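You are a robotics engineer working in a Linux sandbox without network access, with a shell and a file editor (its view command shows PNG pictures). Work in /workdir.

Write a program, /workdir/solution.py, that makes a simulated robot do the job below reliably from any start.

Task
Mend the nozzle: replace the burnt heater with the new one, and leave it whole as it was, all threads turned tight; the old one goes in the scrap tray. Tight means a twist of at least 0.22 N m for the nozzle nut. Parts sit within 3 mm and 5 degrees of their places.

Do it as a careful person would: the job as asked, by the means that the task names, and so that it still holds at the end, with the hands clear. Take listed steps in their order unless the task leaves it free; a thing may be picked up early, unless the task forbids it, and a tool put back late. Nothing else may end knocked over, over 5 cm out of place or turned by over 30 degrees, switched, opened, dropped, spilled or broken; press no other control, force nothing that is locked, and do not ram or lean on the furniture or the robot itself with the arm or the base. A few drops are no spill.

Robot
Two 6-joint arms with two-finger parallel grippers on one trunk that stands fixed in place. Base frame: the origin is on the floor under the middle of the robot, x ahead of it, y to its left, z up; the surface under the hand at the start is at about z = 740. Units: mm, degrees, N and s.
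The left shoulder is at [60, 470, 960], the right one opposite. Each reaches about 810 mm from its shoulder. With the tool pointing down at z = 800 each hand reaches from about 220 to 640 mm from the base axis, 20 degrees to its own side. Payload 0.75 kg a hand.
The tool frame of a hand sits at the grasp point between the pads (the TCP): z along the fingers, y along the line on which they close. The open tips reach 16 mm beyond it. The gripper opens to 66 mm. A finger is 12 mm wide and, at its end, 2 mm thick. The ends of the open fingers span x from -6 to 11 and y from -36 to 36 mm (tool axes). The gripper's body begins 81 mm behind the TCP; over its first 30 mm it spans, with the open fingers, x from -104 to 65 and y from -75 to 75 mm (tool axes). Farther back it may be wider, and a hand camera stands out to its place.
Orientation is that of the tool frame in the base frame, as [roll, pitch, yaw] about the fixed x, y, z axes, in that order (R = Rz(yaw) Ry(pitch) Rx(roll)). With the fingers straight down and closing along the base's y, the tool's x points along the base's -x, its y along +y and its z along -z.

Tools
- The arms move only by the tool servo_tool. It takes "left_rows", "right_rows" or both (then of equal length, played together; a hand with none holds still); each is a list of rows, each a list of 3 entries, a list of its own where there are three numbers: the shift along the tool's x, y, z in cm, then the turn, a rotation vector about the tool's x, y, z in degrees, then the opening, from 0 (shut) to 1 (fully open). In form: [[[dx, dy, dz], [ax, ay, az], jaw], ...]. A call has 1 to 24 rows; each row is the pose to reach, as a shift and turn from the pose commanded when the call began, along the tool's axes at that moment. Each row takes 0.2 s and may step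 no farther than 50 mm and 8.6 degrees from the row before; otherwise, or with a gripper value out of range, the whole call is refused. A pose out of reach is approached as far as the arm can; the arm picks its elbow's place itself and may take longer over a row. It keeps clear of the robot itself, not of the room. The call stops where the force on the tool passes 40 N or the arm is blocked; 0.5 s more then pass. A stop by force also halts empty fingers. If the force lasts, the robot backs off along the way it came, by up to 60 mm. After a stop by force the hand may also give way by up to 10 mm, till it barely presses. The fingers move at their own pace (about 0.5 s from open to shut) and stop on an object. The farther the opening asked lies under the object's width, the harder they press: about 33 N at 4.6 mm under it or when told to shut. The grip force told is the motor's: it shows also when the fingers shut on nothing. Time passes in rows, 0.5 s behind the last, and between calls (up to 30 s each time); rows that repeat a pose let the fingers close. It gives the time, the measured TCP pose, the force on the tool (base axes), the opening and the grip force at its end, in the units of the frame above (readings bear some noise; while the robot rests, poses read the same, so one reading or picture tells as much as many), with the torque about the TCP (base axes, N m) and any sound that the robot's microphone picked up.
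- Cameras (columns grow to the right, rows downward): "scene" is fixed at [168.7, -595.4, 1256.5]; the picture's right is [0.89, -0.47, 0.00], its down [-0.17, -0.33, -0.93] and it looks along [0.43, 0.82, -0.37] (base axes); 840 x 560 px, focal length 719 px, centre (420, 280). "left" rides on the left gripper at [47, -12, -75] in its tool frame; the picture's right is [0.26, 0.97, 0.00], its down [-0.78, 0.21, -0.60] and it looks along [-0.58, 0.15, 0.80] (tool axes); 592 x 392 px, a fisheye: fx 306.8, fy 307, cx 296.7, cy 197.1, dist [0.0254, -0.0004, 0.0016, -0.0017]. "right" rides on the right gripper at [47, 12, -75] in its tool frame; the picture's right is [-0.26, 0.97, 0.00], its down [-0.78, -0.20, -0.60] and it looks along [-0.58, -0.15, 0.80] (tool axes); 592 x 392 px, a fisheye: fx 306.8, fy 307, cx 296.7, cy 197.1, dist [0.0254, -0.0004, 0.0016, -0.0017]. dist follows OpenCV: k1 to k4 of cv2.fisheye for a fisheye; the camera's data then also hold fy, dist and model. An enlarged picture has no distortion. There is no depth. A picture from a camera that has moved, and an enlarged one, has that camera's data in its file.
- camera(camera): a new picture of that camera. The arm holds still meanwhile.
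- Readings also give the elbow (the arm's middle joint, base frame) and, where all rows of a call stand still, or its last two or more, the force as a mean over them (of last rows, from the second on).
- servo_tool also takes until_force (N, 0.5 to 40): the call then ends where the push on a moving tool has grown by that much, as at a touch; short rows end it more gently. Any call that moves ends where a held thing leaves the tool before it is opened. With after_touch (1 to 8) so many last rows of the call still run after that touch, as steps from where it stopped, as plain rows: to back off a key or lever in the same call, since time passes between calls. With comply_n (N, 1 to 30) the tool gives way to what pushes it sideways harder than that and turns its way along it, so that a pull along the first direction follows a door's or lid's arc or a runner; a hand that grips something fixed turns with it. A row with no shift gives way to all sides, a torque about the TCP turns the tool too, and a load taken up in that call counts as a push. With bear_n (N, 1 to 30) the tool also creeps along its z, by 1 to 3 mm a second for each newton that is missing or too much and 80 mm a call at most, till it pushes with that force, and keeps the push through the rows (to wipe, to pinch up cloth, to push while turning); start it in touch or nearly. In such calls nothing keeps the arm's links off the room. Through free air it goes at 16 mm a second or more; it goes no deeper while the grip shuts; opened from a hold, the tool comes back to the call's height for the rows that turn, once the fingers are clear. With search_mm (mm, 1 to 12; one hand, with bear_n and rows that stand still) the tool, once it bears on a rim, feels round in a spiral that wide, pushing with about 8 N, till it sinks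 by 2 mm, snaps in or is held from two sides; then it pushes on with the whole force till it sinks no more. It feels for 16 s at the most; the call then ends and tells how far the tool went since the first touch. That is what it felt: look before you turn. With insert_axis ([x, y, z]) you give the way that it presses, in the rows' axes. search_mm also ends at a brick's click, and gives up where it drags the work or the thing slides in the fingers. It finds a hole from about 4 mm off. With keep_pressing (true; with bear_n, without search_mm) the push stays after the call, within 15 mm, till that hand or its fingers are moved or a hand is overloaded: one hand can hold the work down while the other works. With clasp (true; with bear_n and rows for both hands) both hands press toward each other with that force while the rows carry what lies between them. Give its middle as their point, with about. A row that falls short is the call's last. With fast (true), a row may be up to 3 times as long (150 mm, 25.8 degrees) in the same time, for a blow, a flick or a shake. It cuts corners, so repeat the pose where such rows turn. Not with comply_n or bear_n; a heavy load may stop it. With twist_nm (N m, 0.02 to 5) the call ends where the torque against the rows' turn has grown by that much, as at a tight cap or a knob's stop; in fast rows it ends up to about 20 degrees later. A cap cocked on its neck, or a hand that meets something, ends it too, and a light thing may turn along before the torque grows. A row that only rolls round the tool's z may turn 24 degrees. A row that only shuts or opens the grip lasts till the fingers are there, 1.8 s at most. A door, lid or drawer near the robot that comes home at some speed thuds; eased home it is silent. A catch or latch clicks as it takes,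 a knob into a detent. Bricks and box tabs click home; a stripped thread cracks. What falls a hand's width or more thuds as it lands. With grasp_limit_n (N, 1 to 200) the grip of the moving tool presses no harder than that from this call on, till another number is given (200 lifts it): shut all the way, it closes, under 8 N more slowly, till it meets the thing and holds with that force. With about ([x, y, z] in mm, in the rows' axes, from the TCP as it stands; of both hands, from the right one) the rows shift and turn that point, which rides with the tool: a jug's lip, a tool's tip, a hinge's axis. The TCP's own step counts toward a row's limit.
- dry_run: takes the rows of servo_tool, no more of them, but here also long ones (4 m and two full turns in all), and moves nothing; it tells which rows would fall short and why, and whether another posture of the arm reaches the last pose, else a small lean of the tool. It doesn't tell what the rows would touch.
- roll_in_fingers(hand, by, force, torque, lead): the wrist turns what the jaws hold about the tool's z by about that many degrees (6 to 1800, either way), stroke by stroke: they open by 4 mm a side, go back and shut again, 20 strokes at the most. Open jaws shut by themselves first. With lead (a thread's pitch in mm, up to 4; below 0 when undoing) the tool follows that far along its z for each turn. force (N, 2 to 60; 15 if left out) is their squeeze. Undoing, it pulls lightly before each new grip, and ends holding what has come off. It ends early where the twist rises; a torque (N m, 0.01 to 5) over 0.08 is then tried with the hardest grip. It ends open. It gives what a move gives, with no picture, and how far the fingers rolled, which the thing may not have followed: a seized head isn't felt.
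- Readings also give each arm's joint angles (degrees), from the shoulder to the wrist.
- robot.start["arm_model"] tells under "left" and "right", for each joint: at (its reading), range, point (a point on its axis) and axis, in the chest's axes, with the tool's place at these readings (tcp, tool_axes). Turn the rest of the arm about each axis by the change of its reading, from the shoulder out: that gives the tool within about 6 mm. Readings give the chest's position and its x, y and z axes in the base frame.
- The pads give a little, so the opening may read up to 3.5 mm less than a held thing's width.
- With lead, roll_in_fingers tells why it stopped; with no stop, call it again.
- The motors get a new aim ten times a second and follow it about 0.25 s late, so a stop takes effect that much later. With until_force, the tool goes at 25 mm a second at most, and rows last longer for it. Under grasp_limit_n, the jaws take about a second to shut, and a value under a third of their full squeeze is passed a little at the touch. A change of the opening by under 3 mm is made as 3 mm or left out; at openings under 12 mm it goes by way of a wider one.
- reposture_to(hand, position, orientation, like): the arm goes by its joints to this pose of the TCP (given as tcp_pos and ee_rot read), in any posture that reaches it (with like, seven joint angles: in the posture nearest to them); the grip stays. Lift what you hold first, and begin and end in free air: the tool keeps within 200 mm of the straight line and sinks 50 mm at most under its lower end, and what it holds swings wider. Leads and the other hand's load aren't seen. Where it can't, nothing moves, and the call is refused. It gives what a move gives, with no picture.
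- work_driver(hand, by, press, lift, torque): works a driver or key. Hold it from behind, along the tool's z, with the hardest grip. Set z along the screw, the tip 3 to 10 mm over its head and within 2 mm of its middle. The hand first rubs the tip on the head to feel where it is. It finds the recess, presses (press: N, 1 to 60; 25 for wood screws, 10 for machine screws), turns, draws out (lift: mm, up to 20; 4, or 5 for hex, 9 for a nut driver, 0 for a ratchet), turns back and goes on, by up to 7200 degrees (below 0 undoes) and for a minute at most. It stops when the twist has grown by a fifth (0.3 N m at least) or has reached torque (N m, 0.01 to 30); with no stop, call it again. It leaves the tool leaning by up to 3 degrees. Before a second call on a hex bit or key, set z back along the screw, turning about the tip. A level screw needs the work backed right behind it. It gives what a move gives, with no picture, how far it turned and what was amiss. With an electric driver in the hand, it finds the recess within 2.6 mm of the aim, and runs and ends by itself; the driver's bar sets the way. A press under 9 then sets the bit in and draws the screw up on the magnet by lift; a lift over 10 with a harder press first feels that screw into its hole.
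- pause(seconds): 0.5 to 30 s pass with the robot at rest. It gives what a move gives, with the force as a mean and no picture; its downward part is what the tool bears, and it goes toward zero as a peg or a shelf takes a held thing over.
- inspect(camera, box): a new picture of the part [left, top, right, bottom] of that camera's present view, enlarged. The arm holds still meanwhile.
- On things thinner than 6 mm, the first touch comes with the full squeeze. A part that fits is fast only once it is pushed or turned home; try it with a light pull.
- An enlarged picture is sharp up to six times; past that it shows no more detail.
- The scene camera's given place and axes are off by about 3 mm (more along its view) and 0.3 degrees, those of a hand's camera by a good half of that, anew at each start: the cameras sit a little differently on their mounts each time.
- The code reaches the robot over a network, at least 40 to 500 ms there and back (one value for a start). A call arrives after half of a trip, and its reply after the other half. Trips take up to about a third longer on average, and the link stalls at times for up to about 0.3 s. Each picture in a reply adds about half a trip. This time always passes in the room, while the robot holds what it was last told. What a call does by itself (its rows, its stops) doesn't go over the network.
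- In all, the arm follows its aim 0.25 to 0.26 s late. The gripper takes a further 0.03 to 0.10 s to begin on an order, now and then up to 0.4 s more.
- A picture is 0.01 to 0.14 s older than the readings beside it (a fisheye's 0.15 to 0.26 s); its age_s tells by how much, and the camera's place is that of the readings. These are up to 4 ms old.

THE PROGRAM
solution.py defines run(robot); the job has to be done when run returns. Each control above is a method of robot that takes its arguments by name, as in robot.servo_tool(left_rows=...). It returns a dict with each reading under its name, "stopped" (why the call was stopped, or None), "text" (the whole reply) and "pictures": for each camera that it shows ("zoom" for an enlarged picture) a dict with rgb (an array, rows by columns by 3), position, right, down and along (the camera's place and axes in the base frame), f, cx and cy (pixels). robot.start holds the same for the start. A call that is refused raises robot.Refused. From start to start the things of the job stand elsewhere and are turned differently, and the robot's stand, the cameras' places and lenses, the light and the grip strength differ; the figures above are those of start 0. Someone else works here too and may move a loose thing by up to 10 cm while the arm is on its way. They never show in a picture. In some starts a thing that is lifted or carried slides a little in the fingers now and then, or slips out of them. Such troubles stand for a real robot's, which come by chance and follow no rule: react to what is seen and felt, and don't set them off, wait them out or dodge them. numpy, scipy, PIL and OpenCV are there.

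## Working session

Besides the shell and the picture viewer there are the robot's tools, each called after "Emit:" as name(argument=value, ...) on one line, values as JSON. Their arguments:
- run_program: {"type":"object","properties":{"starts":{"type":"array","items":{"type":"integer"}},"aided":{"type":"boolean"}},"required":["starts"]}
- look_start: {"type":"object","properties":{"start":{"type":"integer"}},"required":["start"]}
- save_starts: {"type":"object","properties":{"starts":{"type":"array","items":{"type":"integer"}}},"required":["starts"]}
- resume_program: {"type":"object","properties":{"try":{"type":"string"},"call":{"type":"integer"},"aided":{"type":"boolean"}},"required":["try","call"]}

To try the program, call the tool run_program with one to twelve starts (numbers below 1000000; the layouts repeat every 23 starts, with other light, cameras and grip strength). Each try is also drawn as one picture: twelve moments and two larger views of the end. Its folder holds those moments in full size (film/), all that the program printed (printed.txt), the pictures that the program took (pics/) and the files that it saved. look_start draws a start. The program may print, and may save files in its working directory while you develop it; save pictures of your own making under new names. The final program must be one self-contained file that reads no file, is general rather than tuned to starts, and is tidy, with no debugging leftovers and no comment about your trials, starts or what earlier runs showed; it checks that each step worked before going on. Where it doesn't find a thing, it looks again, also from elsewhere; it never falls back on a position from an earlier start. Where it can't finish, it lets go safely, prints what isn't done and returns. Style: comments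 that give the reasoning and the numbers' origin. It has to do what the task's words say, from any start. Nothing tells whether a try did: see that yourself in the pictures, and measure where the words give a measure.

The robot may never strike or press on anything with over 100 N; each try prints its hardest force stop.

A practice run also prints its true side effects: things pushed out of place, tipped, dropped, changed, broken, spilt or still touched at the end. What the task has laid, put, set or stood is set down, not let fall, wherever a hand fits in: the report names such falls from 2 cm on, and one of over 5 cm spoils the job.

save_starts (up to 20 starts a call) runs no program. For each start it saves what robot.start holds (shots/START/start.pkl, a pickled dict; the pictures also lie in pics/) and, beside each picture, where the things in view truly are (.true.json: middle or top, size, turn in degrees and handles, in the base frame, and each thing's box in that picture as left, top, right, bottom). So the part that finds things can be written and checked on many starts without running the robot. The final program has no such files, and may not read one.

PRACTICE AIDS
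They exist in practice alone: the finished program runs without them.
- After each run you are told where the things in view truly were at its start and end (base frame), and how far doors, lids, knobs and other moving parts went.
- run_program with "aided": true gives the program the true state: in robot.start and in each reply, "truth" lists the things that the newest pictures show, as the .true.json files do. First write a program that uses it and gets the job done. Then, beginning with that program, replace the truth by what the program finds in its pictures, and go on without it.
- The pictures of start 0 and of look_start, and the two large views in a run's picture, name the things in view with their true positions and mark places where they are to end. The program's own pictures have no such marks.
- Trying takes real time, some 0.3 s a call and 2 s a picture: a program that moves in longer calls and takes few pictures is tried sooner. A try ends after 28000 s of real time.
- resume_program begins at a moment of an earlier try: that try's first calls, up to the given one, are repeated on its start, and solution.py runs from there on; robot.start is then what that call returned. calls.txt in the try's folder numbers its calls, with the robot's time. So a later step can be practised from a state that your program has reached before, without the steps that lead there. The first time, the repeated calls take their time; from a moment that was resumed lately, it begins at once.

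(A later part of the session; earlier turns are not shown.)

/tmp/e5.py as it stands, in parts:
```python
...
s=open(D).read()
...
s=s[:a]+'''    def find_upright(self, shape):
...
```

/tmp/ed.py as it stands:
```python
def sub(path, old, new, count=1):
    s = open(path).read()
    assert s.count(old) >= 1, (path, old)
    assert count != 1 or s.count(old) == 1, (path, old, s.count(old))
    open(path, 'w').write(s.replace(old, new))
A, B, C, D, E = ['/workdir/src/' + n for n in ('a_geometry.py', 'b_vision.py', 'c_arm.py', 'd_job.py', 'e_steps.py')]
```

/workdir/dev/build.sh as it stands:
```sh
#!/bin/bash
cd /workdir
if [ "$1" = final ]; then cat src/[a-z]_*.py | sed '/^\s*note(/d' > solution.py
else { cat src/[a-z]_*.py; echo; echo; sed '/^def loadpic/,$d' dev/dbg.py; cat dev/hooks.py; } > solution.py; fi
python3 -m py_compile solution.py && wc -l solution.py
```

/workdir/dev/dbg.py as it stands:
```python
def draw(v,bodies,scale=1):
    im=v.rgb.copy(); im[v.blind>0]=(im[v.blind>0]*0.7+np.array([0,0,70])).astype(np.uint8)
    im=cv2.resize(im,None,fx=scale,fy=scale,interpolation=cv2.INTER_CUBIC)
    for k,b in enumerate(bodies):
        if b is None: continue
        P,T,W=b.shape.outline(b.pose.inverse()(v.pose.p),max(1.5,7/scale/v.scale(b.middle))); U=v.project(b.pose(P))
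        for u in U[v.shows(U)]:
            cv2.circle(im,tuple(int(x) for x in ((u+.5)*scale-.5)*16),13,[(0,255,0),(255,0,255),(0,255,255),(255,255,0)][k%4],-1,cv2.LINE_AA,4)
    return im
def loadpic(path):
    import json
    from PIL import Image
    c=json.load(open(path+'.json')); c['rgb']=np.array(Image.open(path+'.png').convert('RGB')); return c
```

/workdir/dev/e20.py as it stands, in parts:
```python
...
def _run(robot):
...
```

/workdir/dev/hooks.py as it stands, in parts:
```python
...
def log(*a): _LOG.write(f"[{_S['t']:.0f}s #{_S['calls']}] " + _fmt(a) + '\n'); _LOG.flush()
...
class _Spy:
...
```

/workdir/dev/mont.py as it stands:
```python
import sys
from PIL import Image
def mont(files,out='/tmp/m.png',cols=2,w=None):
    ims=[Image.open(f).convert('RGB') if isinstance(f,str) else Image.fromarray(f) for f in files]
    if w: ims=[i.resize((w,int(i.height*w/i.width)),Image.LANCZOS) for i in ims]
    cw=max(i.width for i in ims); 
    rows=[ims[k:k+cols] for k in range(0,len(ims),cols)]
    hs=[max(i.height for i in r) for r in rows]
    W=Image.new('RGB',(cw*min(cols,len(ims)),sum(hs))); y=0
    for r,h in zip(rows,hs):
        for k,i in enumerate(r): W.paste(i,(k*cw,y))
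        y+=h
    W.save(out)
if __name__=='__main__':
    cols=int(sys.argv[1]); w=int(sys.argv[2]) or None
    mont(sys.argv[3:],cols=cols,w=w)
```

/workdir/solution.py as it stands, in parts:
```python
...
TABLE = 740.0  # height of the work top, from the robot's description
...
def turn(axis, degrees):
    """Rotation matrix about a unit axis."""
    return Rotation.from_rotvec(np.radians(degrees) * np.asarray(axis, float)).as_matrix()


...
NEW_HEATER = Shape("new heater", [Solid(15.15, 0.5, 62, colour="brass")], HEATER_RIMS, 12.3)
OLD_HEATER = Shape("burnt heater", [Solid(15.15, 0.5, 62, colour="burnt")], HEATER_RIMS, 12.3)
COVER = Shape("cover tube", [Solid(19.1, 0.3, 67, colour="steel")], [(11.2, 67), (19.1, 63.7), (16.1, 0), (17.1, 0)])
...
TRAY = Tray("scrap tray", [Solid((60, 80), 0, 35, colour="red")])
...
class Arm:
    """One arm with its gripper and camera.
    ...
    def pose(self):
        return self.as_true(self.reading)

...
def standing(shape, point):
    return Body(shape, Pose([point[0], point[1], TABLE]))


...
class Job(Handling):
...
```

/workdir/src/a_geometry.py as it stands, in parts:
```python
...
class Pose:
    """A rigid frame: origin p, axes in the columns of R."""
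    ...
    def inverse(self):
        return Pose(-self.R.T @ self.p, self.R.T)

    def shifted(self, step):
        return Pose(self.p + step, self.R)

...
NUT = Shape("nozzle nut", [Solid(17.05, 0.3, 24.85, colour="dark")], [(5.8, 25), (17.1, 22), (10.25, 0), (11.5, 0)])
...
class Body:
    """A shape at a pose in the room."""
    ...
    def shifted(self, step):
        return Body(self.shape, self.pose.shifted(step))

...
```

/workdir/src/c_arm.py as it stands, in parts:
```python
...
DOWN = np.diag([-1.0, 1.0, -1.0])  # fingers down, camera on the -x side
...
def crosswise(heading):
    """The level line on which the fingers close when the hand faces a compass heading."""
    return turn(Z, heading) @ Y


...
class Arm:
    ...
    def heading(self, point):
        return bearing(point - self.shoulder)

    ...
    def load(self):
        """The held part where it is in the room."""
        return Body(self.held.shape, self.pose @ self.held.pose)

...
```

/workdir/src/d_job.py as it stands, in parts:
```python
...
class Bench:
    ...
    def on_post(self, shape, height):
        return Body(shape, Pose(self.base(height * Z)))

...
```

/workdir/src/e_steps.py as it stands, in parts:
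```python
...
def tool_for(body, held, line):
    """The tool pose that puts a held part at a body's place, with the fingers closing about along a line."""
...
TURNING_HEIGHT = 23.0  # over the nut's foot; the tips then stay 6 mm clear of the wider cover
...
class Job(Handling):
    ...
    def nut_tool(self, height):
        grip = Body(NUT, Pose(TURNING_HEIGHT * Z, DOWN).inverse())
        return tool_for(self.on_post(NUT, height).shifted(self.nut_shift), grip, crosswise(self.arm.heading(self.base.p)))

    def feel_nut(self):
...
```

View /tmp/m.png

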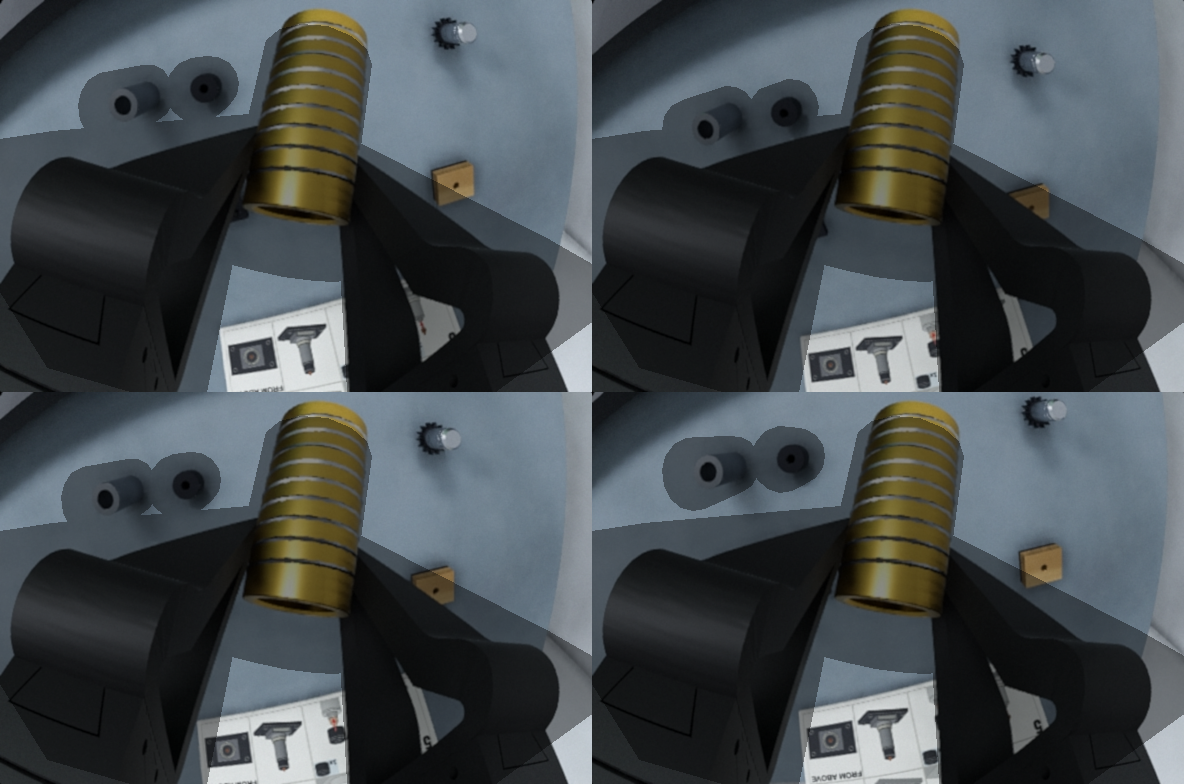

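```bash
cd /workdir && python3 - <<'EOF'
exec(open('/tmp/ed.py').read())
sub(E, '''        grip = Body(NUT, Pose(TURNING_HEIGHT * Z, DOWN).inverse())
        return tool_for(self.on_post(NUT, height).shifted(self.nut_shift), grip, crosswise(self.arm.heading(self.base.p)))
''', '''        grip, line = Body(NUT, Pose(TURNING_HEIGHT * Z, DOWN).inverse()), crosswise(self.arm.heading(self.base.p))
        return tool_for(self.on_post(NUT, height).shifted(self.nut_shift), grip, line)
''')
EOF
grep -n "fit f0\(2[0-9]\|3[0-9]\|4[0-9]\|5[0-9]\|6[0-3]\)" runs/039_start174/log.txt | cut -c1-150 | grep -v "calibrate\|fit_load"; python3 - <<'EOF'
import pickle,numpy as np
d=pickle.load(open('/workdir/runs/039_start174/f019.pkl','rb')); print(d['result'])
d=pickle.load(open('/workdir/runs/039_start174/f003.pkl','rb')); print(d['result'])
EOF
```

```text
28:[67s #29] fit f020 find_on_post<nut_height nozzle nut 0.74 [491.11  96.67 859.11] axis [0.18 0.02] share 1.00
74:[194s #87] fit f023 find_on_post<nut_height nozzle nut 0.70 [491.13  96.92 865.12] axis [ 0.31 -0.03] share 1.00
95:[247s #109] fit f027 sight<search nozzle nut 0.20 [462.24 150.48 757.07] axis [ 5.69 57.01] share 1.00
96:[247s #110] fit f028 sight<search nozzle nut 0.08 [221.06 426.24 757.05] axis [57.29  0.43] share 0.55
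97:[247s #111] fit f029 sight<search nozzle nut 0.64 [350.27 179.59 735.14] axis [-0.06 -0.01] share 1.00
98:[247s #112] fit f030 sight<examine nozzle nut 0.66 [350.45 180.23 736.06] axis [-0.52 -0.34] share 1.00
99:[247s #112] fit f031 examine<search nozzle nut 0.46 [348.7  181.77 765.1 ] axis [ 2.4  -1.97] share 1.00
100:[247s #113] fit f032 sight<search nozzle nut 0.09 [224.41 247.84 757.05] axis [56.37 10.24] share 0.68
101:[247s #114] fit f033 sight<search nozzle nut 0.29 [475.67  55.71 757.05] axis [-57.3    0.22] share 0.79
102:[247s #115] fit f034 sight<search nozzle nut 0.12 [155.24 121.28 757.07] axis [57.28  1.35] share 0.75
103:[247s #116] fit f035 sight<search nozzle nut 0.11 [221.85 186.22 757.03] axis [57.29 -0.3 ] share 0.87
104:[247s #117] fit f036 sight<search nozzle nut 0.10 [180.11  73.58 757.05] axis [-56.17  11.29] share 0.55
105:[247s #118] fit f037 sight<search nozzle nut 0.12 [155.21 235.53 757.05] axis [57.25  2.38] share 0.77
106:[247s #119] fit f038 sight<search nozzle nut 0.08 [224.47 214.74 757.01] axis [56.46  9.77] share 1.00
108:[269s #121] fit f039 sight<examine nozzle nut 0.69 [350.51 180.19 736.93] axis [-0.31 -0.87] share 1.00
109:[269s #121] fit f040 examine<find nozzle nut 0.48 [350.29 179.82 762.38] axis [-0.02  0.96] share 1.00
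137:[330s #151] fit f044 sight<examine cover tube 0.58 [329.01  93.68 741.3 ] axis [-0.28 -0.11] share 1.00
138:[330s #151] fit f045 examine<confirm cover tube 0.30 [328.74  93.49 808.3 ] axis [0.23 0.21] share 1.00
158:[391s #171] fit f049 sight<examine burnt heater 0.64 [364.04   0.17 743.33] axis [-0.39  0.16] share 1.00
166:[415s #179] fit f052 sight<examine burnt heater 0.62 [364.53   1.32 740.69] axis [ 0.19 -0.22] share 1.00
168:[418s #181] fit f053 sight<examine burnt heater 0.65 [364.55   1.79 740.28] axis [ 0.43 -0.31] share 1.00
178:[446s #196] fit f055 sight<search burnt heater 0.59 [ 522.22 -110.29  745.32] axis [ 0.02 -0.12] share 1.00
179:[446s #197] fit f056 sight<examine burnt heater 0.63 [ 521.84 -110.19  745.79] axis [ 0.28 -0.14] share 1.00
180:[446s #198] fit f057 sight<search burnt heater 0.06 [156.   149.32 755.15] axis [-49.19  29.38] share 0.54
181:[446s #199] fit f058 sight<search burnt heater 0.11 [337.93  92.81 755.15] axis [-15.99  55.02] share 0.28
182:[446s #200] fit f059 sight<search burnt heater 0.04 [340.23  65.52 755.15] axis [-10.92  56.24] share 0.32
183:[446s #201] fit f060 sight<search burnt heater 0.24 [ 700.24 -645.47  755.15] axis [-32.24  47.36] share 0.59
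185:[458s #203] fit f061 sight<examine burnt heater 0.60 [ 521.57 -109.68  745.52] axis [ 0.18 -0.29] share 1.00
193:[480s #212] fit f062 sight<examine new heater 0.65 [643.3   87.48 744.46] axis [ 1.12 -0.87] share 1.00
195:[483s #214] fit f063 sight<examine new heater 0.69 [643.4   86.54 745.2 ] axis [ 1.   -0.76] share 1.00
(array([492.2193757 ,  97.50963959, 738.73476992]), array([[ 0.99995689,  0.00676378, -0.00636192],
       [-0.00680194,  0.99995889, -0.00599651],
       [ 0.0063211 ,  0.00603953,  0.99996178]]), np.float64(0.7534849396105305))
(array([ 559.93914255, -142.44791887,  737.54655056]), array([[-0.99999426,  0.00273614,  0.00199847],
       [-0.00274654, -0.9999826 , -0.00522066],
       [ 0.00198415, -0.00522612,  0.99998438]]), np.float64(0.5522064370310817))
```

```bash
cd /workdir && cat > dev/e21.py <<'EOF'


# resume 039_start174 at call 223: the left hand holds the new heater
def survey(self):
    self.base = Pose([491.13, 96.7, TABLE], turn(Z, -0.4))
    self.stack = {}
    self.loose = {NUT: standing(NUT, [350.5, 180.2]), COVER: standing(COVER, [329, 93.7]),
                  TRAY: standing(TRAY, [562, -147]), OLD_HEATER: standing(OLD_HEATER, [521.6, -109.7]).shifted(4 * Z)}
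    arm = self.arm = self.arms[0]
    arm.error = Pose([0.6, -0.65, -2.08], Rotation.from_rotvec([3.03, 1.26, -3.16], degrees=True).as_matrix())
    arm.calibrated, arm.jaw = True, 0.0
    arm.held = Body(NEW_HEATER, arm.pose.inverse() @ Pose([638.35, 88.36, TABLE + 15.55]))
Job.survey = survey
_steps = Job.steps
Job.steps = lambda self: _steps(self)[:1] + _steps(self)[5:]
_Arm_init = Arm.__init__
def _init(self, robot, side):
    st = robot.start
    if 'arm_model' not in st or 'scene' not in st.get('pictures', {}) or side not in st.get('pictures', {}):
        pass
    _Arm_init(self, robot, side)
EOF
ls /tmp/*.py | head -40; grep -l "robot.start" /tmp/*.py dev/*.py | head -20; tail -40 runs/037_start280/solution.py
```

```text
/tmp/a.py
/tmp/b.py
/tmp/c.py
/tmp/d.py
/tmp/e.py
/tmp/e1.py
/tmp/e2.py
/tmp/e3.py
/tmp/e4.py
/tmp/e5.py
/tmp/e6.py
/tmp/ed.py
/tmp/final_027.py
/tmp/final_032.py
/tmp/q.py
/tmp/q2.py
/tmp/sum.py
/tmp/t1.py
/tmp/t10.py
/tmp/t11.py
/tmp/t12.py
/tmp/t13.py
/tmp/t13n.py
/tmp/t14.py
/tmp/t15.py
/tmp/t16.py
/tmp/t17.py
/tmp/t18.py
/tmp/t19.py
/tmp/t2.py
/tmp/t20.py
/tmp/t21.py
/tmp/t22.py
/tmp/t23.py
/tmp/t24.py
/tmp/t25.py
/tmp/t26.py
/tmp/t3.py
/tmp/t4.py
/tmp/t5.py
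/tmp/final_027.py
/tmp/final_032.py
/tmp/t12.py
dev/e13.py
dev/e15.py
dev/e16.py
dev/e20.py
dev/e21.py
dev/e5.py
dev/lib0.py
dev/res.py
        if k in ('start', 'Refused'): return f
        def g(**kw):
            r = f(**kw); _S['calls'] += 1; _S['t'] = r.get('clock', _S['t'])
            if r.get('stopped'): log('STOPPED', r['stopped'], [l for l in r['text'].split('\n') if 'force' in l or 'opening' in l or 'sound' in l or 'heard' in l])
            elif any(w in r.get('text', '') for w in ('sound', 'heard', 'thud', 'click', 'crack', 'short')): log('TEXT', [l for l in r['text'].split('\n') if any(w in l for w in ('sound', 'heard', 'thud', 'click', 'crack', 'short'))])
            return r
        return g
_run = run
def run(robot):
    _run(_Spy(robot)); log('END')
_enter = Clutter.enter
def enter(self, view):
    _enter(self, view); _S['c'] = _S.get('c', 0) + 1
    pickle.dump(dict(rgb=cv2.imencode('.png', view.rgb)[1], blind=cv2.imencode('.png', view.blind)[1], pose=(view.pose.p, view.pose.R), size=view.size, focal=view.focal, centre=view.centre, fisheye=view.fisheye, first=self.__dict__.setdefault('n', _S['c'])), open(f"c{_S['c']:03d}.pkl", 'wb'))
    log('chart', _S['c'], 'cells', int((self.gaps == 0).sum()))
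Clutter.enter = enter


class _Resumed:
    def __init__(s, robot):
        s._r = robot
        pics = {c: robot.camera(camera=c)['pictures'][c] for c in ('scene', 'left', 'right')}
        model = {'left': {'point': [0, [60, 470, 0]]}, 'right': {'point': [0, [60, -470, 0]]}}
        s.start = {'chest position': [0, 0, 960], 'arm_model': model, **robot.start, **robot.pause(seconds=0.5), 'pictures': pics}
    def __getattr__(s, k): return getattr(s._r, k)
def _survey(self):
    self.arm = self.arms[0]; self.rest()
    self.base = Pose([490, 200, TABLE])
    for shape in (TRAY, NEW_HEATER):
        self.loose.update({shape: seen for seen in self.search(self.scene, shape)[:1] if is_upright(seen)})
    for shape in LOST: self.stack.pop(shape)
    self.use(self.arm); self.last_place[LOST[-1]] = np.array([370, 200, 900.])
    if NUT in LOST[:-1]: self.last_place[NUT] = np.array([295, 234, 750.]); self.locate(NUT)
Job.survey = _survey
Job.unscrew = lambda self: None
_steps = Job.steps
Job.steps = lambda self: _steps(self)[:2 + len(LOST)]
def run(robot):
    _run(_Spy(_Resumed(robot))); log('END')
LOST = [NUT, COVER]
```

```bash
cd /workdir && cat > dev/e21.py <<'EOF'


# resume 039_start174 at call 223: the left hand holds the new heater
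class _Resumed:
    def __init__(s, robot):
        s._r = robot
        pics = {c: robot.camera(camera=c)['pictures'][c] for c in ('scene', 'left', 'right')}
        model = {'left': {'point': [0, [60, 470, 0]]}, 'right': {'point': [0, [60, -470, 0]]}}
        s.start = {'chest position': [0, 0, 960], 'arm_model': model, **robot.start, **robot.pause(seconds=0.5), 'pictures': pics}
    def __getattr__(s, k): return getattr(s._r, k)
def survey(self):
    self.base = Pose([491.13, 96.7, TABLE], turn(Z, -0.4))
    self.stack = {}
    self.loose = {NUT: standing(NUT, [350.5, 180.2]), COVER: standing(COVER, [329, 93.7]),
                  TRAY: standing(TRAY, [562, -147]), OLD_HEATER: standing(OLD_HEATER, [521.6, -109.7]).shifted(4 * Z)}
    arm = self.arm = self.arms[0]
    arm.error = Pose([0.6, -0.65, -2.08], Rotation.from_rotvec([3.03, 1.26, -3.16], degrees=True).as_matrix())
    arm.calibrated, arm.jaw = True, 0.0
    arm.held = Body(NEW_HEATER, arm.pose.inverse() @ Pose([638.35, 88.36, TABLE + 15.55]))
Job.survey = survey
_steps = Job.steps
Job.steps = lambda self: _steps(self)[:1] + _steps(self)[5:]
def run(robot):
    _run(_Spy(_Resumed(robot))); log('END')
EOF
dev/build.sh && cat dev/e21.py >> solution.py
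```

```text
2023 solution.py
```

Emit:
resume_program(try="039_start174", call=223, aided=true)

```text
start 174: the program ran to its end; ended at 978 s after 212 calls; force stops 0; side effects: hn heater old was dropped, not set down; picture: runs/041_start174/film.png
truly, at the start (base frame, mm): insulating ring middle [490.0, 100.0, 787.0], turned -90.0 degrees; new heater middle [638.0, 84.0, 771.0], turned 33.0 degrees; cover tube middle [490.0, 100.0, 825.0], turned -90.0 degrees; copper tip middle [490.0, 100.0, 877.0], turned -90.0 degrees; nozzle nut middle [490.0, 100.0, 872.0], turned -90.0 degrees; scrap top [560.0, -140.0, 744.0], turned -90.0 degrees; scrap tray middle [560.0, -140.0, 757.0], turned -90.0 degrees; geared core middle [360.0, 480.0, 780.0], turned -81.0 degrees
truly, at the end (base frame, mm): insulating ring middle [490.0, 100.0, 787.0], turned -90.0 degrees; new heater middle [490.0, 100.0, 823.0], turned 135.0 degrees; cover tube middle [491.0, 100.0, 825.0], turned -87.0 degrees; copper tip middle [490.0, 100.0, 877.0], turned -88.0 degrees; nozzle nut middle [490.0, 100.0, 872.0], turned -109.0 degrees; burnt heater middle [522.0, -106.0, 775.0], turned -124.0 degrees; scrap top [560.0, -140.0, 744.0], turned -90.0 degrees; geared core middle [360.0, 480.0, 780.0], turned -81.0 degrees
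Done: the heater is replaced and the nut is tight.
```

```bash
cd /workdir && grep "NOTE\|STOPPED\|chart [0-9]* cells" runs/041_start174/log.txt | cut -c1-190 | head -30; dev/build.sh final && python3 dev/lint.py; cp solution.py /tmp/final_042.py; rm -rf /tmp/src_042; cp -r src /tmp/src_042; md5sum solution.py
```

```text
[515s #6] chart 1 cells 1577
[518s #8] chart 2 cells 2668
[522s #10] chart 3 cells 2840
[548s #22] NOTE bring new heater left tilt 15.00 from [405.08 267.   766.67] [-0.    0.01  1.  ] to [491.13  96.7  823.  ] [0. 0. 1.]
[592s #40] NOTE peck new heater 131.50 (-0.2, 0) -10.81 [ -1.06   1.24 120.69]
[605s #47] NOTE peck new heater 117.00 (-0.2, 0) -11.99 [ -0.11   0.4  105.01]
[610s #49] NOTE seat 0.11
[616s #55] NOTE on post new heater 52.06
[616s #55] NOTE bring cover tube left tilt 15.00 from [329.   93.7 773.5] [0. 0. 1.] to [491.13  96.7  825.5 ] [0. 0. 1.]
[682s #80] NOTE peck cover tube 114.00 (-0.2, 0) -10.57 [ -0.99   1.25 103.43]
[707s #91] NOTE peck cover tube 67.50 (-0.2, 0) -11.64 [ 0.05  0.9  55.86]
[709s #92] NOTE seat 0.36
[715s #98] NOTE on post cover tube 51.99
[715s #98] NOTE bring nozzle nut left tilt 15.00 from [350.5 180.2 752.5] [0. 0. 1.] to [491.13  96.7  877.5 ] [0. 0. 1.]
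[782s #121] NOTE peck nozzle nut 140.00 (-0.2, 0) -10.66 [ -0.    -0.13 129.34]
[803s #132] NOTE peck nozzle nut 131.50 (-0.2, 0) -6.38 [  0.07  -0.4  125.12]
[805s #133] NOTE seat 0.02
[811s #139] NOTE on post nozzle nut 124.87
[819s #142] NOTE on post nozzle nut 125.59
[858s #155] NOTE grip [ -1.07  -1.67 151.09] 32.40 [0. 0. 0.]
[867s #157] NOTE stroke 0 [ -0.37   2.03 148.69] 32.20 -0.03 119.47 None
[874s #160] NOTE grip [ -1.57  -0.37 145.69] 32.40 [-1.65  1.2   0.  ]
[882s #162] NOTE stroke 1 [ -0.87   2.13 144.29] 32.40 -0.08 119.47 None
[902s #172] NOTE grip [ -2.57   1.43 147.89] 32.40 [-2.09  1.6   0.  ]
[910s #174] NOTE stroke 2 [ -2.77   1.63 146.59] 32.20 -0.06 119.25 None
[916s #177] NOTE grip [ -2.47   1.33 143.09] 32.40 [-2.53  1.65  0.  ]
[924s #179] NOTE stroke 3 [ -2.17   1.63 141.99] 32.40 -0.06 119.87 None
[930s #182] NOTE grip [ -2.27   1.43 139.69] 32.40 [-2.53  1.54  0.  ]
[938s #184] NOTE stroke 4 [ -2.37   1.43 138.79] 32.20 -0.01 119.54 None
[951s #190] NOTE grip [ -2.27   1.03 143.09] 32.20 [-2.33  1.47  0.  ]
1940 solution.py
unused def run
1588cc72a79feae1859209508126126e  solution.py
```

Emit:
run_program(starts=[290,291,292,293,294,295,296,297,298,299,300,301])

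```text
start 290: the program ran to its end; ended at 1712 s after 666 calls; force stops 0; side effects: none; picture: runs/042_start290/film.png
truly, at the start (base frame, mm): insulating ring middle [490.0, 100.0, 787.0], turned -90.0 degrees; new heater middle [322.0, 102.0, 771.0], turned -42.0 degrees; cover tube middle [490.0, 100.0, 825.0], turned -90.0 degrees; copper tip middle [490.0, 100.0, 877.0], turned -90.0 degrees; nozzle nut middle [490.0, 100.0, 872.0], turned -90.0 degrees; scrap top [560.0, -140.0, 744.0], turned -90.0 degrees; geared core middle [360.0, 480.0, 780.0], turned -81.0 degrees; scrap tray middle [560.0, -140.0, 757.0], turned -90.0 degrees; tip holder middle [570.0, 470.0, 751.0], turned -90.0 degrees
truly, at the end (base frame, mm): insulating ring middle [490.0, 100.0, 787.0], turned -89.0 degrees; new heater middle [490.0, 100.0, 823.0], turned -25.0 degrees; cover tube middle [491.0, 100.0, 825.0], turned -115.0 degrees; copper tip middle [490.0, 100.0, 877.0], turned -90.0 degrees; nozzle nut middle [490.0, 100.0, 872.0], turned -116.0 degrees; burnt heater middle [562.0, -138.0, 775.0], turned -125.0 degrees; scrap top [560.0, -140.0, 744.0], turned -90.0 degrees; geared core middle [360.0, 480.0, 780.0], turned -81.0 degrees
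Trying again, since the left arm did not get there (stopped in row 18 (left hand): the held thing left the tool; the commanded pose is now the measured one).
Trying again, since the left arm did not get there (stopped in row 12 (left hand): the held thing left the tool; the commanded pose is now the measured one).
Trying again, since the left arm did not get there (stopped in row 16 (left hand): the held thing left the tool; the commanded pose is now the measured one).
Trying again, since the cover tube is not where it was.
Done: the heater is replaced and the nut is tight.

start 291: the program ran to its end; ended at 823 s after 376 calls; force stops 0; side effects: none; picture: runs/042_start291/film.png
truly, at the start (base frame, mm): insulating ring middle [490.0, 100.0, 787.0], turned -90.0 degrees; new heater middle [392.0, 104.0, 771.0], turned 141.0 degrees; cover tube middle [490.0, 100.0, 825.0], turned -90.0 degrees; copper tip middle [490.0, 100.0, 877.0], turned -90.0 degrees; nozzle nut middle [490.0, 100.0, 872.0], turned -90.0 degrees; scrap top [560.0, -140.0, 744.0], turned -90.0 degrees; geared core middle [360.0, 480.0, 780.0], turned -81.0 degrees; tip holder middle [570.0, 470.0, 751.0], turned -90.0 degrees
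truly, at the end (base frame, mm): insulating ring middle [490.0, 100.0, 787.0], turned -89.0 degrees; new heater middle [490.0, 100.0, 823.0], turned 179.0 degrees; cover tube middle [490.0, 100.0, 825.0], turned -98.0 degrees; copper tip middle [490.0, 100.0, 877.0], turned -90.0 degrees; nozzle nut middle [490.0, 100.0, 872.0], turned -102.0 degrees; burnt heater middle [562.0, -141.0, 775.0], turned -131.0 degrees; scrap top [561.0, -139.0, 744.0], turned -90.0 degrees; geared core middle [360.0, 480.0, 780.0], turned -81.0 degrees
Trying again, since the cover tube is not where it was.
Done: the heater is replaced and the nut is tight.

start 292: the program ran to its end; ended at 605 s after 283 calls; force stops 0; side effects: none; picture: runs/042_start292/film.png
truly, at the start (base frame, mm): insulating ring middle [490.0, 200.0, 787.0], turned -90.0 degrees; new heater middle [575.0, 250.0, 771.0], turned -12.0 degrees; cover tube middle [490.0, 200.0, 825.0], turned -90.0 degrees; copper tip middle [490.0, 200.0, 877.0], turned -90.0 degrees; nozzle nut middle [490.0, 200.0, 872.0], turned -90.0 degrees; scrap top [560.0, -40.0, 744.0], turned -90.0 degrees; geared core middle [360.0, 580.0, 780.0], turned -81.0 degrees; scrap tray middle [560.0, -40.0, 757.0], turned -90.0 degrees; tip holder middle [570.0, 570.0, 751.0], turned -90.0 degrees
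truly, at the end (base frame, mm): insulating ring middle [490.0, 200.0, 787.0], turned -90.0 degrees; new heater middle [490.0, 200.0, 823.0], turned 10.0 degrees; cover tube middle [491.0, 200.0, 825.0], turned -86.0 degrees; copper tip middle [490.0, 200.0, 877.0], turned -90.0 degrees; nozzle nut middle [490.0, 200.0, 872.0], turned -119.0 degrees; burnt heater middle [560.0, -9.0, 775.0], turned -85.0 degrees; scrap top [560.0, -40.0, 744.0], turned -90.0 degrees
Done: the heater is replaced and the nut is tight.

start 293: the program ran to its end; ended at 778 s after 349 calls; force stops 0; side effects: none; picture: runs/042_start293/film.png
truly, at the start (base frame, mm): insulating ring middle [490.0, -100.0, 787.0], turned -90.0 degrees; new heater middle [617.0, 81.0, 771.0], turned 119.0 degrees; cover tube middle [490.0, -100.0, 825.0], turned -90.0 degrees; copper tip middle [490.0, -100.0, 877.0], turned -90.0 degrees; nozzle nut middle [490.0, -100.0, 872.0], turned -90.0 degrees; scrap top [560.0, -340.0, 744.0], turned -90.0 degrees; geared core middle [360.0, 280.0, 780.0], turned -81.0 degrees; scrap tray middle [560.0, -340.0, 757.0], turned -90.0 degrees
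truly, at the end (base frame, mm): insulating ring middle [490.0, -100.0, 787.0], turned -90.0 degrees; new heater middle [490.0, -100.0, 823.0], turned 116.0 degrees; cover tube middle [490.0, -100.0, 825.0], turned -93.0 degrees; copper tip middle [490.0, -100.0, 877.0], turned -91.0 degrees; nozzle nut middle [490.0, -100.0, 872.0], turned -112.0 degrees; burnt heater middle [560.0, -338.0, 775.0], turned -118.0 degrees; scrap top [560.0, -340.0, 744.0], turned -90.0 degrees; geared core middle [360.0, 280.0, 780.0], turned -81.0 degrees
Done: the heater is replaced and the nut is tight.

start 294: the program ran to its end; ended at 878 s after 405 calls; force stops 1, the hardest at 40 N; side effects: none; picture: runs/042_start294/film.png
truly, at the start (base frame, mm): insulating ring middle [490.0, 200.0, 787.0], turned -90.0 degrees; new heater middle [602.0, 165.0, 771.0], turned 176.0 degrees; cover tube middle [490.0, 200.0, 825.0], turned -90.0 degrees; copper tip middle [490.0, 200.0, 877.0], turned -90.0 degrees; nozzle nut middle [490.0, 200.0, 872.0], turned -90.0 degrees; scrap top [560.0, -40.0, 744.0], turned -90.0 degrees; scrap tray middle [560.0, -40.0, 757.0], turned -90.0 degrees
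truly, at the end (base frame, mm): insulating ring middle [490.0, 200.0, 787.0], turned -90.0 degrees; new heater middle [490.0, 200.0, 823.0], turned 172.0 degrees; cover tube middle [491.0, 200.0, 825.0], turned -78.0 degrees; copper tip middle [490.0, 200.0, 877.0], turned -90.0 degrees; nozzle nut middle [490.0, 200.0, 872.0], turned -2.0 degrees; burnt heater middle [561.0, -8.0, 775.0], turned -86.0 degrees; scrap top [560.0, -40.0, 744.0], turned -90.0 degrees
Trying again, since the left arm did not get there (stopped in row 5 (left hand): the held thing left the tool; the commanded pose is now the measured one).
Trying again, since the nut does not turn freely (stopped in row 6 (left hand): the force on the tool passed its limit at 40 N (the readings are from after the stop); the commanded pose is now the measured one).
Trying again, since the nozzle nut does not come up.
Done: the heater is replaced and the nut is tight.

start 295: the program ran to its end; ended at 848 s after 406 calls; force stops 0; side effects: none; picture: runs/042_start295/film.png
truly, at the start (base frame, mm): insulating ring middle [490.0, 200.0, 787.0], turned -90.0 degrees; new heater middle [587.0, 114.0, 771.0], turned 99.0 degrees; cover tube middle [490.0, 200.0, 825.0], turned -90.0 degrees; copper tip middle [490.0, 200.0, 877.0], turned -90.0 degrees; nozzle nut middle [490.0, 200.0, 872.0], turned -90.0 degrees; scrap top [560.0, -40.0, 744.0], turned -90.0 degrees; scrap tray middle [560.0, -40.0, 757.0], turned -90.0 degrees
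truly, at the end (base frame, mm): insulating ring middle [490.0, 200.0, 787.0], turned -90.0 degrees; cover tube middle [491.0, 200.0, 825.0], turned -89.0 degrees; copper tip middle [490.0, 200.0, 877.0], turned -90.0 degrees; nozzle nut middle [490.0, 200.0, 871.0], turned -14.0 degrees; burnt heater middle [564.0, -9.0, 775.0], turned -132.0 degrees; scrap top [560.0, -40.0, 744.0], turned -90.0 degrees
Trying again, since the left arm did not get there (stopped in row 21 (left hand): the held thing left the tool; the commanded pose is now the measured one).
Done: the heater is replaced and the nut is tight.

start 296: the program ran to its end; ended at 448 s after 198 calls; force stops 0; side effects: none; picture: runs/042_start296/film.png
truly, at the start (base frame, mm): insulating ring middle [540.0, 150.0, 787.0], turned -90.0 degrees; new heater middle [453.0, 108.0, 771.0], turned 4.0 degrees; cover tube middle [540.0, 150.0, 825.0], turned -90.0 degrees; copper tip middle [540.0, 150.0, 877.0], turned -90.0 degrees; nozzle nut middle [540.0, 150.0, 872.0], turned -90.0 degrees; scrap top [610.0, -90.0, 744.0], turned -90.0 degrees; geared core middle [410.0, 530.0, 780.0], turned -81.0 degrees; scrap tray middle [610.0, -90.0, 757.0], turned -90.0 degrees
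truly, at the end (base frame, mm): insulating ring middle [540.0, 150.0, 787.0], turned -90.0 degrees; new heater middle [453.0, 108.0, 771.0], turned 4.0 degrees; cover tube middle [368.0, 157.0, 773.0], turned -102.0 degrees; copper tip middle [540.0, 150.0, 877.0], turned -90.0 degrees; nozzle nut middle [415.0, 232.0, 753.0], turned -97.0 degrees; burnt heater middle [343.0, 57.0, 771.0], turned -109.0 degrees; scrap top [610.0, -90.0, 744.0], turned -90.0 degrees
Trying again, since the hand's camera does not show the nozzle as it should be.
Trying again, since the hand's camera does not show the nozzle as it should be.
Trying again, since the hand's camera does not show the nozzle as it should be.
Trying again, since the hand's camera does not show the nozzle as it should be.
Trying again, since the hand's camera does not show the nozzle as it should be.
Trying again, since the hand's camera does not show the nozzle as it should be.
Trying again, since the hand's camera does not show the nozzle as it should be.
Trying again, since the hand's camera does not show the nozzle as it should be.
Trying again, since the hand's camera does not show the nozzle as it should be.
Trying again, since the hand's camera does not show the nozzle as it should be.
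Trying again, since the hand's camera does not show the nozzle as it should be.
Trying again, since the hand's camera does not show the nozzle as it should be.
Trying again, since the hand's camera does not show the nozzle as it should be.
Trying again, since the hand's camera does not show the nozzle as it should be.
Trying again, since the hand's camera does not show the nozzle as it should be.
Trying again, since the hand's camera does not show the nozzle as it should be.
Trying again, since the hand's camera does not show the nozzle as it should be.
Trying again, since the hand's camera does not show the nozzle as it should be.
Trying again, since the hand's camera does not show the nozzle as it should be.
Stopped, since the burnt heater could not be brought to its place. Not done: put the burnt heater in the tray; fit the new heater; fit the cover; put the nut on; tighten the nut; have the tip in its seat.

start 297: the program ran to its end; ended at 1220 s after 466 calls; force stops 0; side effects: none; picture: runs/042_start297/film.png
truly, at the start (base frame, mm): insulating ring middle [490.0, 200.0, 787.0], turned -90.0 degrees; new heater middle [587.0, 155.0, 771.0], turned -157.0 degrees; cover tube middle [490.0, 200.0, 825.0], turned -90.0 degrees; copper tip middle [490.0, 200.0, 877.0], turned -90.0 degrees; nozzle nut middle [490.0, 200.0, 872.0], turned -90.0 degrees; scrap top [560.0, -40.0, 744.0], turned -90.0 degrees; scrap tray middle [560.0, -40.0, 757.0], turned -90.0 degrees
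truly, at the end (base frame, mm): insulating ring middle [490.0, 200.0, 787.0], turned -90.0 degrees; new heater middle [490.0, 200.0, 823.0], turned -155.0 degrees; cover tube middle [491.0, 200.0, 825.0], turned -49.0 degrees; copper tip middle [490.0, 200.0, 877.0], turned -90.0 degrees; nozzle nut middle [490.0, 200.0, 872.0], turned -137.0 degrees; burnt heater middle [549.0, -8.0, 775.0], turned -120.0 degrees; scrap top [560.0, -40.0, 744.0], turned -90.0 degrees
Trying again, since the left arm did not get there (stopped in row 19 (left hand): the held thing left the tool; the commanded pose is now the measured one).
Trying again, since the cover tube lies another way round.
Done: the heater is replaced and the nut is tight.

start 298: the program ran to its end; ended at 930 s after 398 calls; force stops 0; side effects: none; picture: runs/042_start298/film.png
truly, at the start (base frame, mm): insulating ring middle [490.0, 100.0, 787.0], turned -90.0 degrees; new heater middle [408.0, 94.0, 771.0], turned 12.0 degrees; cover tube middle [490.0, 100.0, 825.0], turned -90.0 degrees; copper tip middle [490.0, 100.0, 877.0], turned -90.0 degrees; nozzle nut middle [490.0, 100.0, 872.0], turned -90.0 degrees; scrap top [560.0, -140.0, 744.0], turned -90.0 degrees; scrap tray middle [560.0, -140.0, 757.0], turned -90.0 degrees; geared core middle [360.0, 480.0, 780.0], turned -81.0 degrees
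truly, at the end (base frame, mm): insulating ring middle [490.0, 100.0, 787.0], turned -90.0 degrees; new heater middle [490.0, 101.0, 823.0], turned -28.0 degrees; cover tube middle [491.0, 100.0, 825.0], turned -88.0 degrees; copper tip middle [490.0, 101.0, 877.0], turned -91.0 degrees; nozzle nut middle [490.0, 100.0, 872.0], turned -101.0 degrees; burnt heater middle [563.0, -137.0, 775.0], turned -132.0 degrees; scrap top [562.0, -139.0, 744.0], turned -90.0 degrees; geared core middle [360.0, 480.0, 780.0], turned -81.0 degrees
Done: the heater is replaced and the nut is tight.

start 299: the program ran to its end; ended at 836 s after 355 calls; force stops 0; side effects: none; picture: runs/042_start299/film.png
truly, at the start (base frame, mm): insulating ring middle [490.0, 200.0, 787.0], turned -90.0 degrees; new heater middle [617.0, 241.0, 771.0], turned 145.0 degrees; cover tube middle [490.0, 200.0, 825.0], turned -90.0 degrees; copper tip middle [490.0, 200.0, 877.0], turned -90.0 degrees; nozzle nut middle [490.0, 200.0, 872.0], turned -90.0 degrees; scrap top [560.0, -40.0, 744.0], turned -90.0 degrees; scrap tray middle [560.0, -40.0, 757.0], turned -90.0 degrees; geared core middle [360.0, 580.0, 780.0], turned -81.0 degrees
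truly, at the end (base frame, mm): insulating ring middle [490.0, 200.0, 787.0], turned -90.0 degrees; cover tube middle [490.0, 200.0, 825.0], turned -79.0 degrees; copper tip middle [490.0, 200.0, 877.0], turned -91.0 degrees; nozzle nut middle [490.0, 200.0, 872.0], turned -86.0 degrees; burnt heater middle [564.0, -10.0, 775.0], turned -116.0 degrees; scrap top [560.0, -40.0, 744.0], turned -90.0 degrees
Trying again, since the nozzle nut is not where it was.
Done: the heater is replaced and the nut is tight.

start 300: the program ran to its end; ended at 752 s after 314 calls; force stops 0; side effects: none; picture: runs/042_start300/film.png
truly, at the start (base frame, mm): insulating ring middle [490.0, 100.0, 787.0], turned -90.0 degrees; new heater middle [613.0, 209.0, 771.0], turned 55.0 degrees; cover tube middle [490.0, 100.0, 825.0], turned -90.0 degrees; copper tip middle [490.0, 100.0, 877.0], turned -90.0 degrees; nozzle nut middle [490.0, 100.0, 872.0], turned -90.0 degrees; scrap top [560.0, -140.0, 744.0], turned -90.0 degrees; geared core middle [360.0, 480.0, 780.0], turned -81.0 degrees; scrap tray middle [560.0, -140.0, 757.0], turned -90.0 degrees; tip holder middle [570.0, 470.0, 751.0], turned -90.0 degrees
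truly, at the end (base frame, mm): insulating ring middle [490.0, 100.0, 787.0], turned -90.0 degrees; new heater middle [490.0, 100.0, 823.0], turned 38.0 degrees; cover tube middle [490.0, 99.0, 825.0], turned -87.0 degrees; copper tip middle [490.0, 100.0, 877.0], turned -90.0 degrees; nozzle nut middle [490.0, 100.0, 872.0], turned -102.0 degrees; burnt heater middle [561.0, -139.0, 775.0], turned -128.0 degrees; scrap top [561.0, -140.0, 744.0], turned -90.0 degrees; geared core middle [360.0, 480.0, 780.0], turned -81.0 degrees
Done: the heater is replaced and the nut is tight.

start 301: the program ran to its end; ended at 827 s after 350 calls; force stops 0; side effects: none; picture: runs/042_start301/film.png
truly, at the start (base frame, mm): insulating ring middle [490.0, -100.0, 787.0], turned -90.0 degrees; new heater middle [553.0, 41.0, 771.0], turned 146.0 degrees; cover tube middle [490.0, -100.0, 825.0], turned -90.0 degrees; copper tip middle [490.0, -100.0, 877.0], turned -90.0 degrees; nozzle nut middle [490.0, -100.0, 872.0], turned -90.0 degrees; scrap top [560.0, -340.0, 744.0], turned -90.0 degrees; geared core middle [360.0, 280.0, 780.0], turned -81.0 degrees; scrap tray middle [560.0, -340.0, 757.0], turned -90.0 degrees
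truly, at the end (base frame, mm): insulating ring middle [490.0, -100.0, 787.0], turned -90.0 degrees; new heater middle [490.0, -100.0, 823.0], turned 115.0 degrees; cover tube middle [491.0, -99.0, 825.0], turned -95.0 degrees; copper tip middle [490.0, -100.0, 877.0], turned -90.0 degrees; nozzle nut middle [490.0, -100.0, 872.0], turned -140.0 degrees; burnt heater middle [564.0, -339.0, 775.0], turned -119.0 degrees; scrap top [561.0, -340.0, 744.0], turned -90.0 degrees; geared core middle [360.0, 280.0, 780.0], turned -81.0 degrees
Trying again, since the right arm did not get there (stopped in row 9 (right hand): the held thing left the tool; the commanded pose is now the measured one).
Done: the heater is replaced and the nut is tight.
```

```bash
cd /workdir && sed -n 130,150p runs/042_start296/calls.txt; ls runs/042_start296/pics/*.png | tail -48 | xargs -n1 basename | tr '\n' ' '; cd runs/042_start296/pics; python3 /workdir/dev/mont.py 3 400 $(ls *.png | tail -42 | head -9)
```

```text
130 298.5 s servo_tool
131 298.6 s inspect
132 302.9 s servo_tool
133 304.9 s servo_tool
134 305.7 s servo_tool
135 307.3 s servo_tool
136 309.8 s servo_tool
137 311.4 s servo_tool
138 311.5 s inspect
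139 317.7 s servo_tool
140 318.5 s reposture_to
141 322.7 s servo_tool
142 322.9 s inspect
143 325.9 s inspect
144 329.5 s servo_tool
145 329.6 s inspect
146 332.4 s inspect
147 335.7 s servo_tool
148 335.9 s inspect
149 338.5 s inspect
150 341.8 s servo_tool
125_zoom.png 131_zoom.png 133_zoom.png 141_zoom.png 144_left.png 146_left.png 148_zoom.png 159_zoom.png 162_zoom.png 169_zoom.png 174_zoom.png 175_zoom.png 177_zoom.png 178_zoom.png 181_zoom.png 182_zoom.png 184_zoom.png 185_zoom.png 187_zoom.png 188_zoom.png 191_zoom.png 192_zoom.png 194_zoom.png 195_zoom.png 197_zoom.png 198_zoom.png 201_zoom.png 202_zoom.png 204_zoom.png 205_zoom.png 207_zoom.png 208_zoom.png 211_zoom.png 212_zoom.png 214_zoom.png 215_zoom.png 217_zoom.png 218_zoom.png 220_zoom.png 221_zoom.png 224_zoom.png 225_zoom.png 227_zoom.png 228_zoom.png 230_zoom.png 231_zoom.png 234_zoom.png 235_zoom.png 
```

View /tmp/m.png

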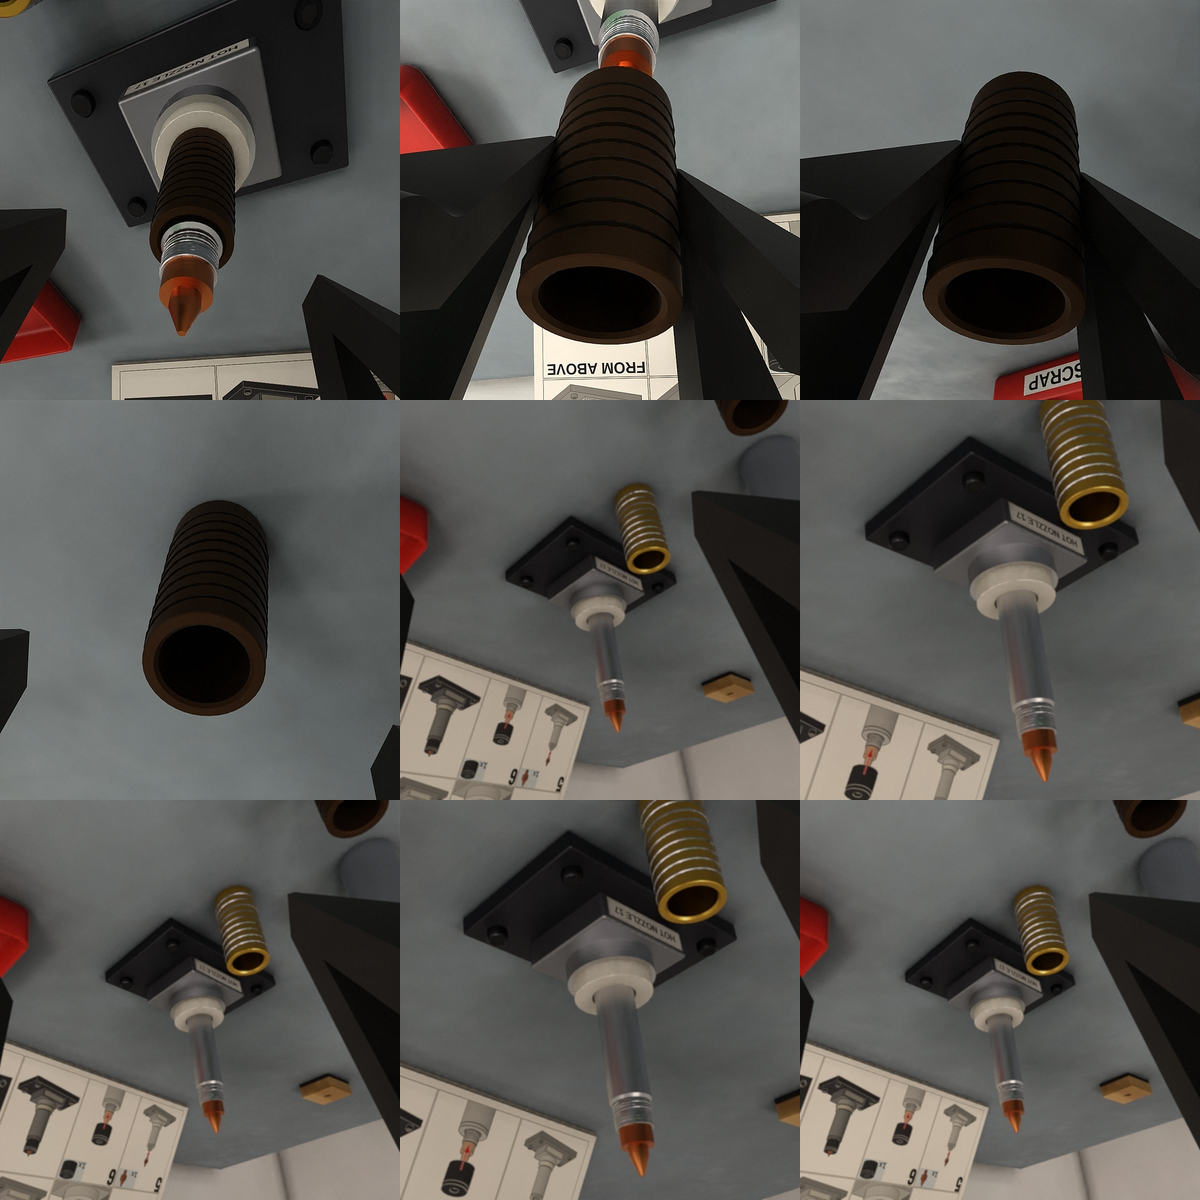

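```bash
cd /workdir && cat dev/dbg.py | head -60; cat runs/042_start296/pics/174_zoom.json; cat dev/off.py | head -30
```

```text
def draw(v,bodies,scale=1):
    im=v.rgb.copy(); im[v.blind>0]=(im[v.blind>0]*0.7+np.array([0,0,70])).astype(np.uint8)
    im=cv2.resize(im,None,fx=scale,fy=scale,interpolation=cv2.INTER_CUBIC)
    for k,b in enumerate(bodies):
        if b is None: continue
        P,T,W=b.shape.outline(b.pose.inverse()(v.pose.p),max(1.5,7/scale/v.scale(b.middle))); U=v.project(b.pose(P))
        for u in U[v.shows(U)]:
            cv2.circle(im,tuple(int(x) for x in ((u+.5)*scale-.5)*16),13,[(0,255,0),(255,0,255),(0,255,255),(255,255,0)][k%4],-1,cv2.LINE_AA,4)
    return im
def loadpic(path):
    import json
    from PIL import Image
    c=json.load(open(path+'.json')); c['rgb']=np.array(Image.open(path+'.png').convert('RGB')); return c
{"position": [309.1, -125.8, 1002.9], "right": [-0.6226, 0.7746, 0.1114], "down": [0.4414, 0.2301, 0.8673], "along": [0.6461, 0.5892, -0.4852], "f": 693.0, "cx": 224.9, "cy": 333.6, "age_s": 0.238}"""offline harness"""
import glob, pickle, json, sys
src = ''.join(open(f).read() for f in sorted(glob.glob('/workdir/src/[a-z]_*.py')))
def note(*a): print('NOTE', *a)
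exec(compile(src, 'sol', 'exec'))
exec(open('/workdir/dev/dbg.py').read())
np.set_printoptions(precision=2, suppress=True, linewidth=200)
class Fake:
    class Refused(Exception): pass
    def __init__(s, n): s.start = pickle.load(open(f'/workdir/shots/{n}/start.pkl', 'rb'))
def mkjob(n, nozzle, yaw=0):
    job = Job(Fake(n)); job.base = Pose([*nozzle, TABLE], turn(Z, yaw)); job.arm = job.nearest_arm(job.base.p)
    job.loose[TRAY] = standing(TRAY, job.base.p + [70, -240, 0])
    return job
```

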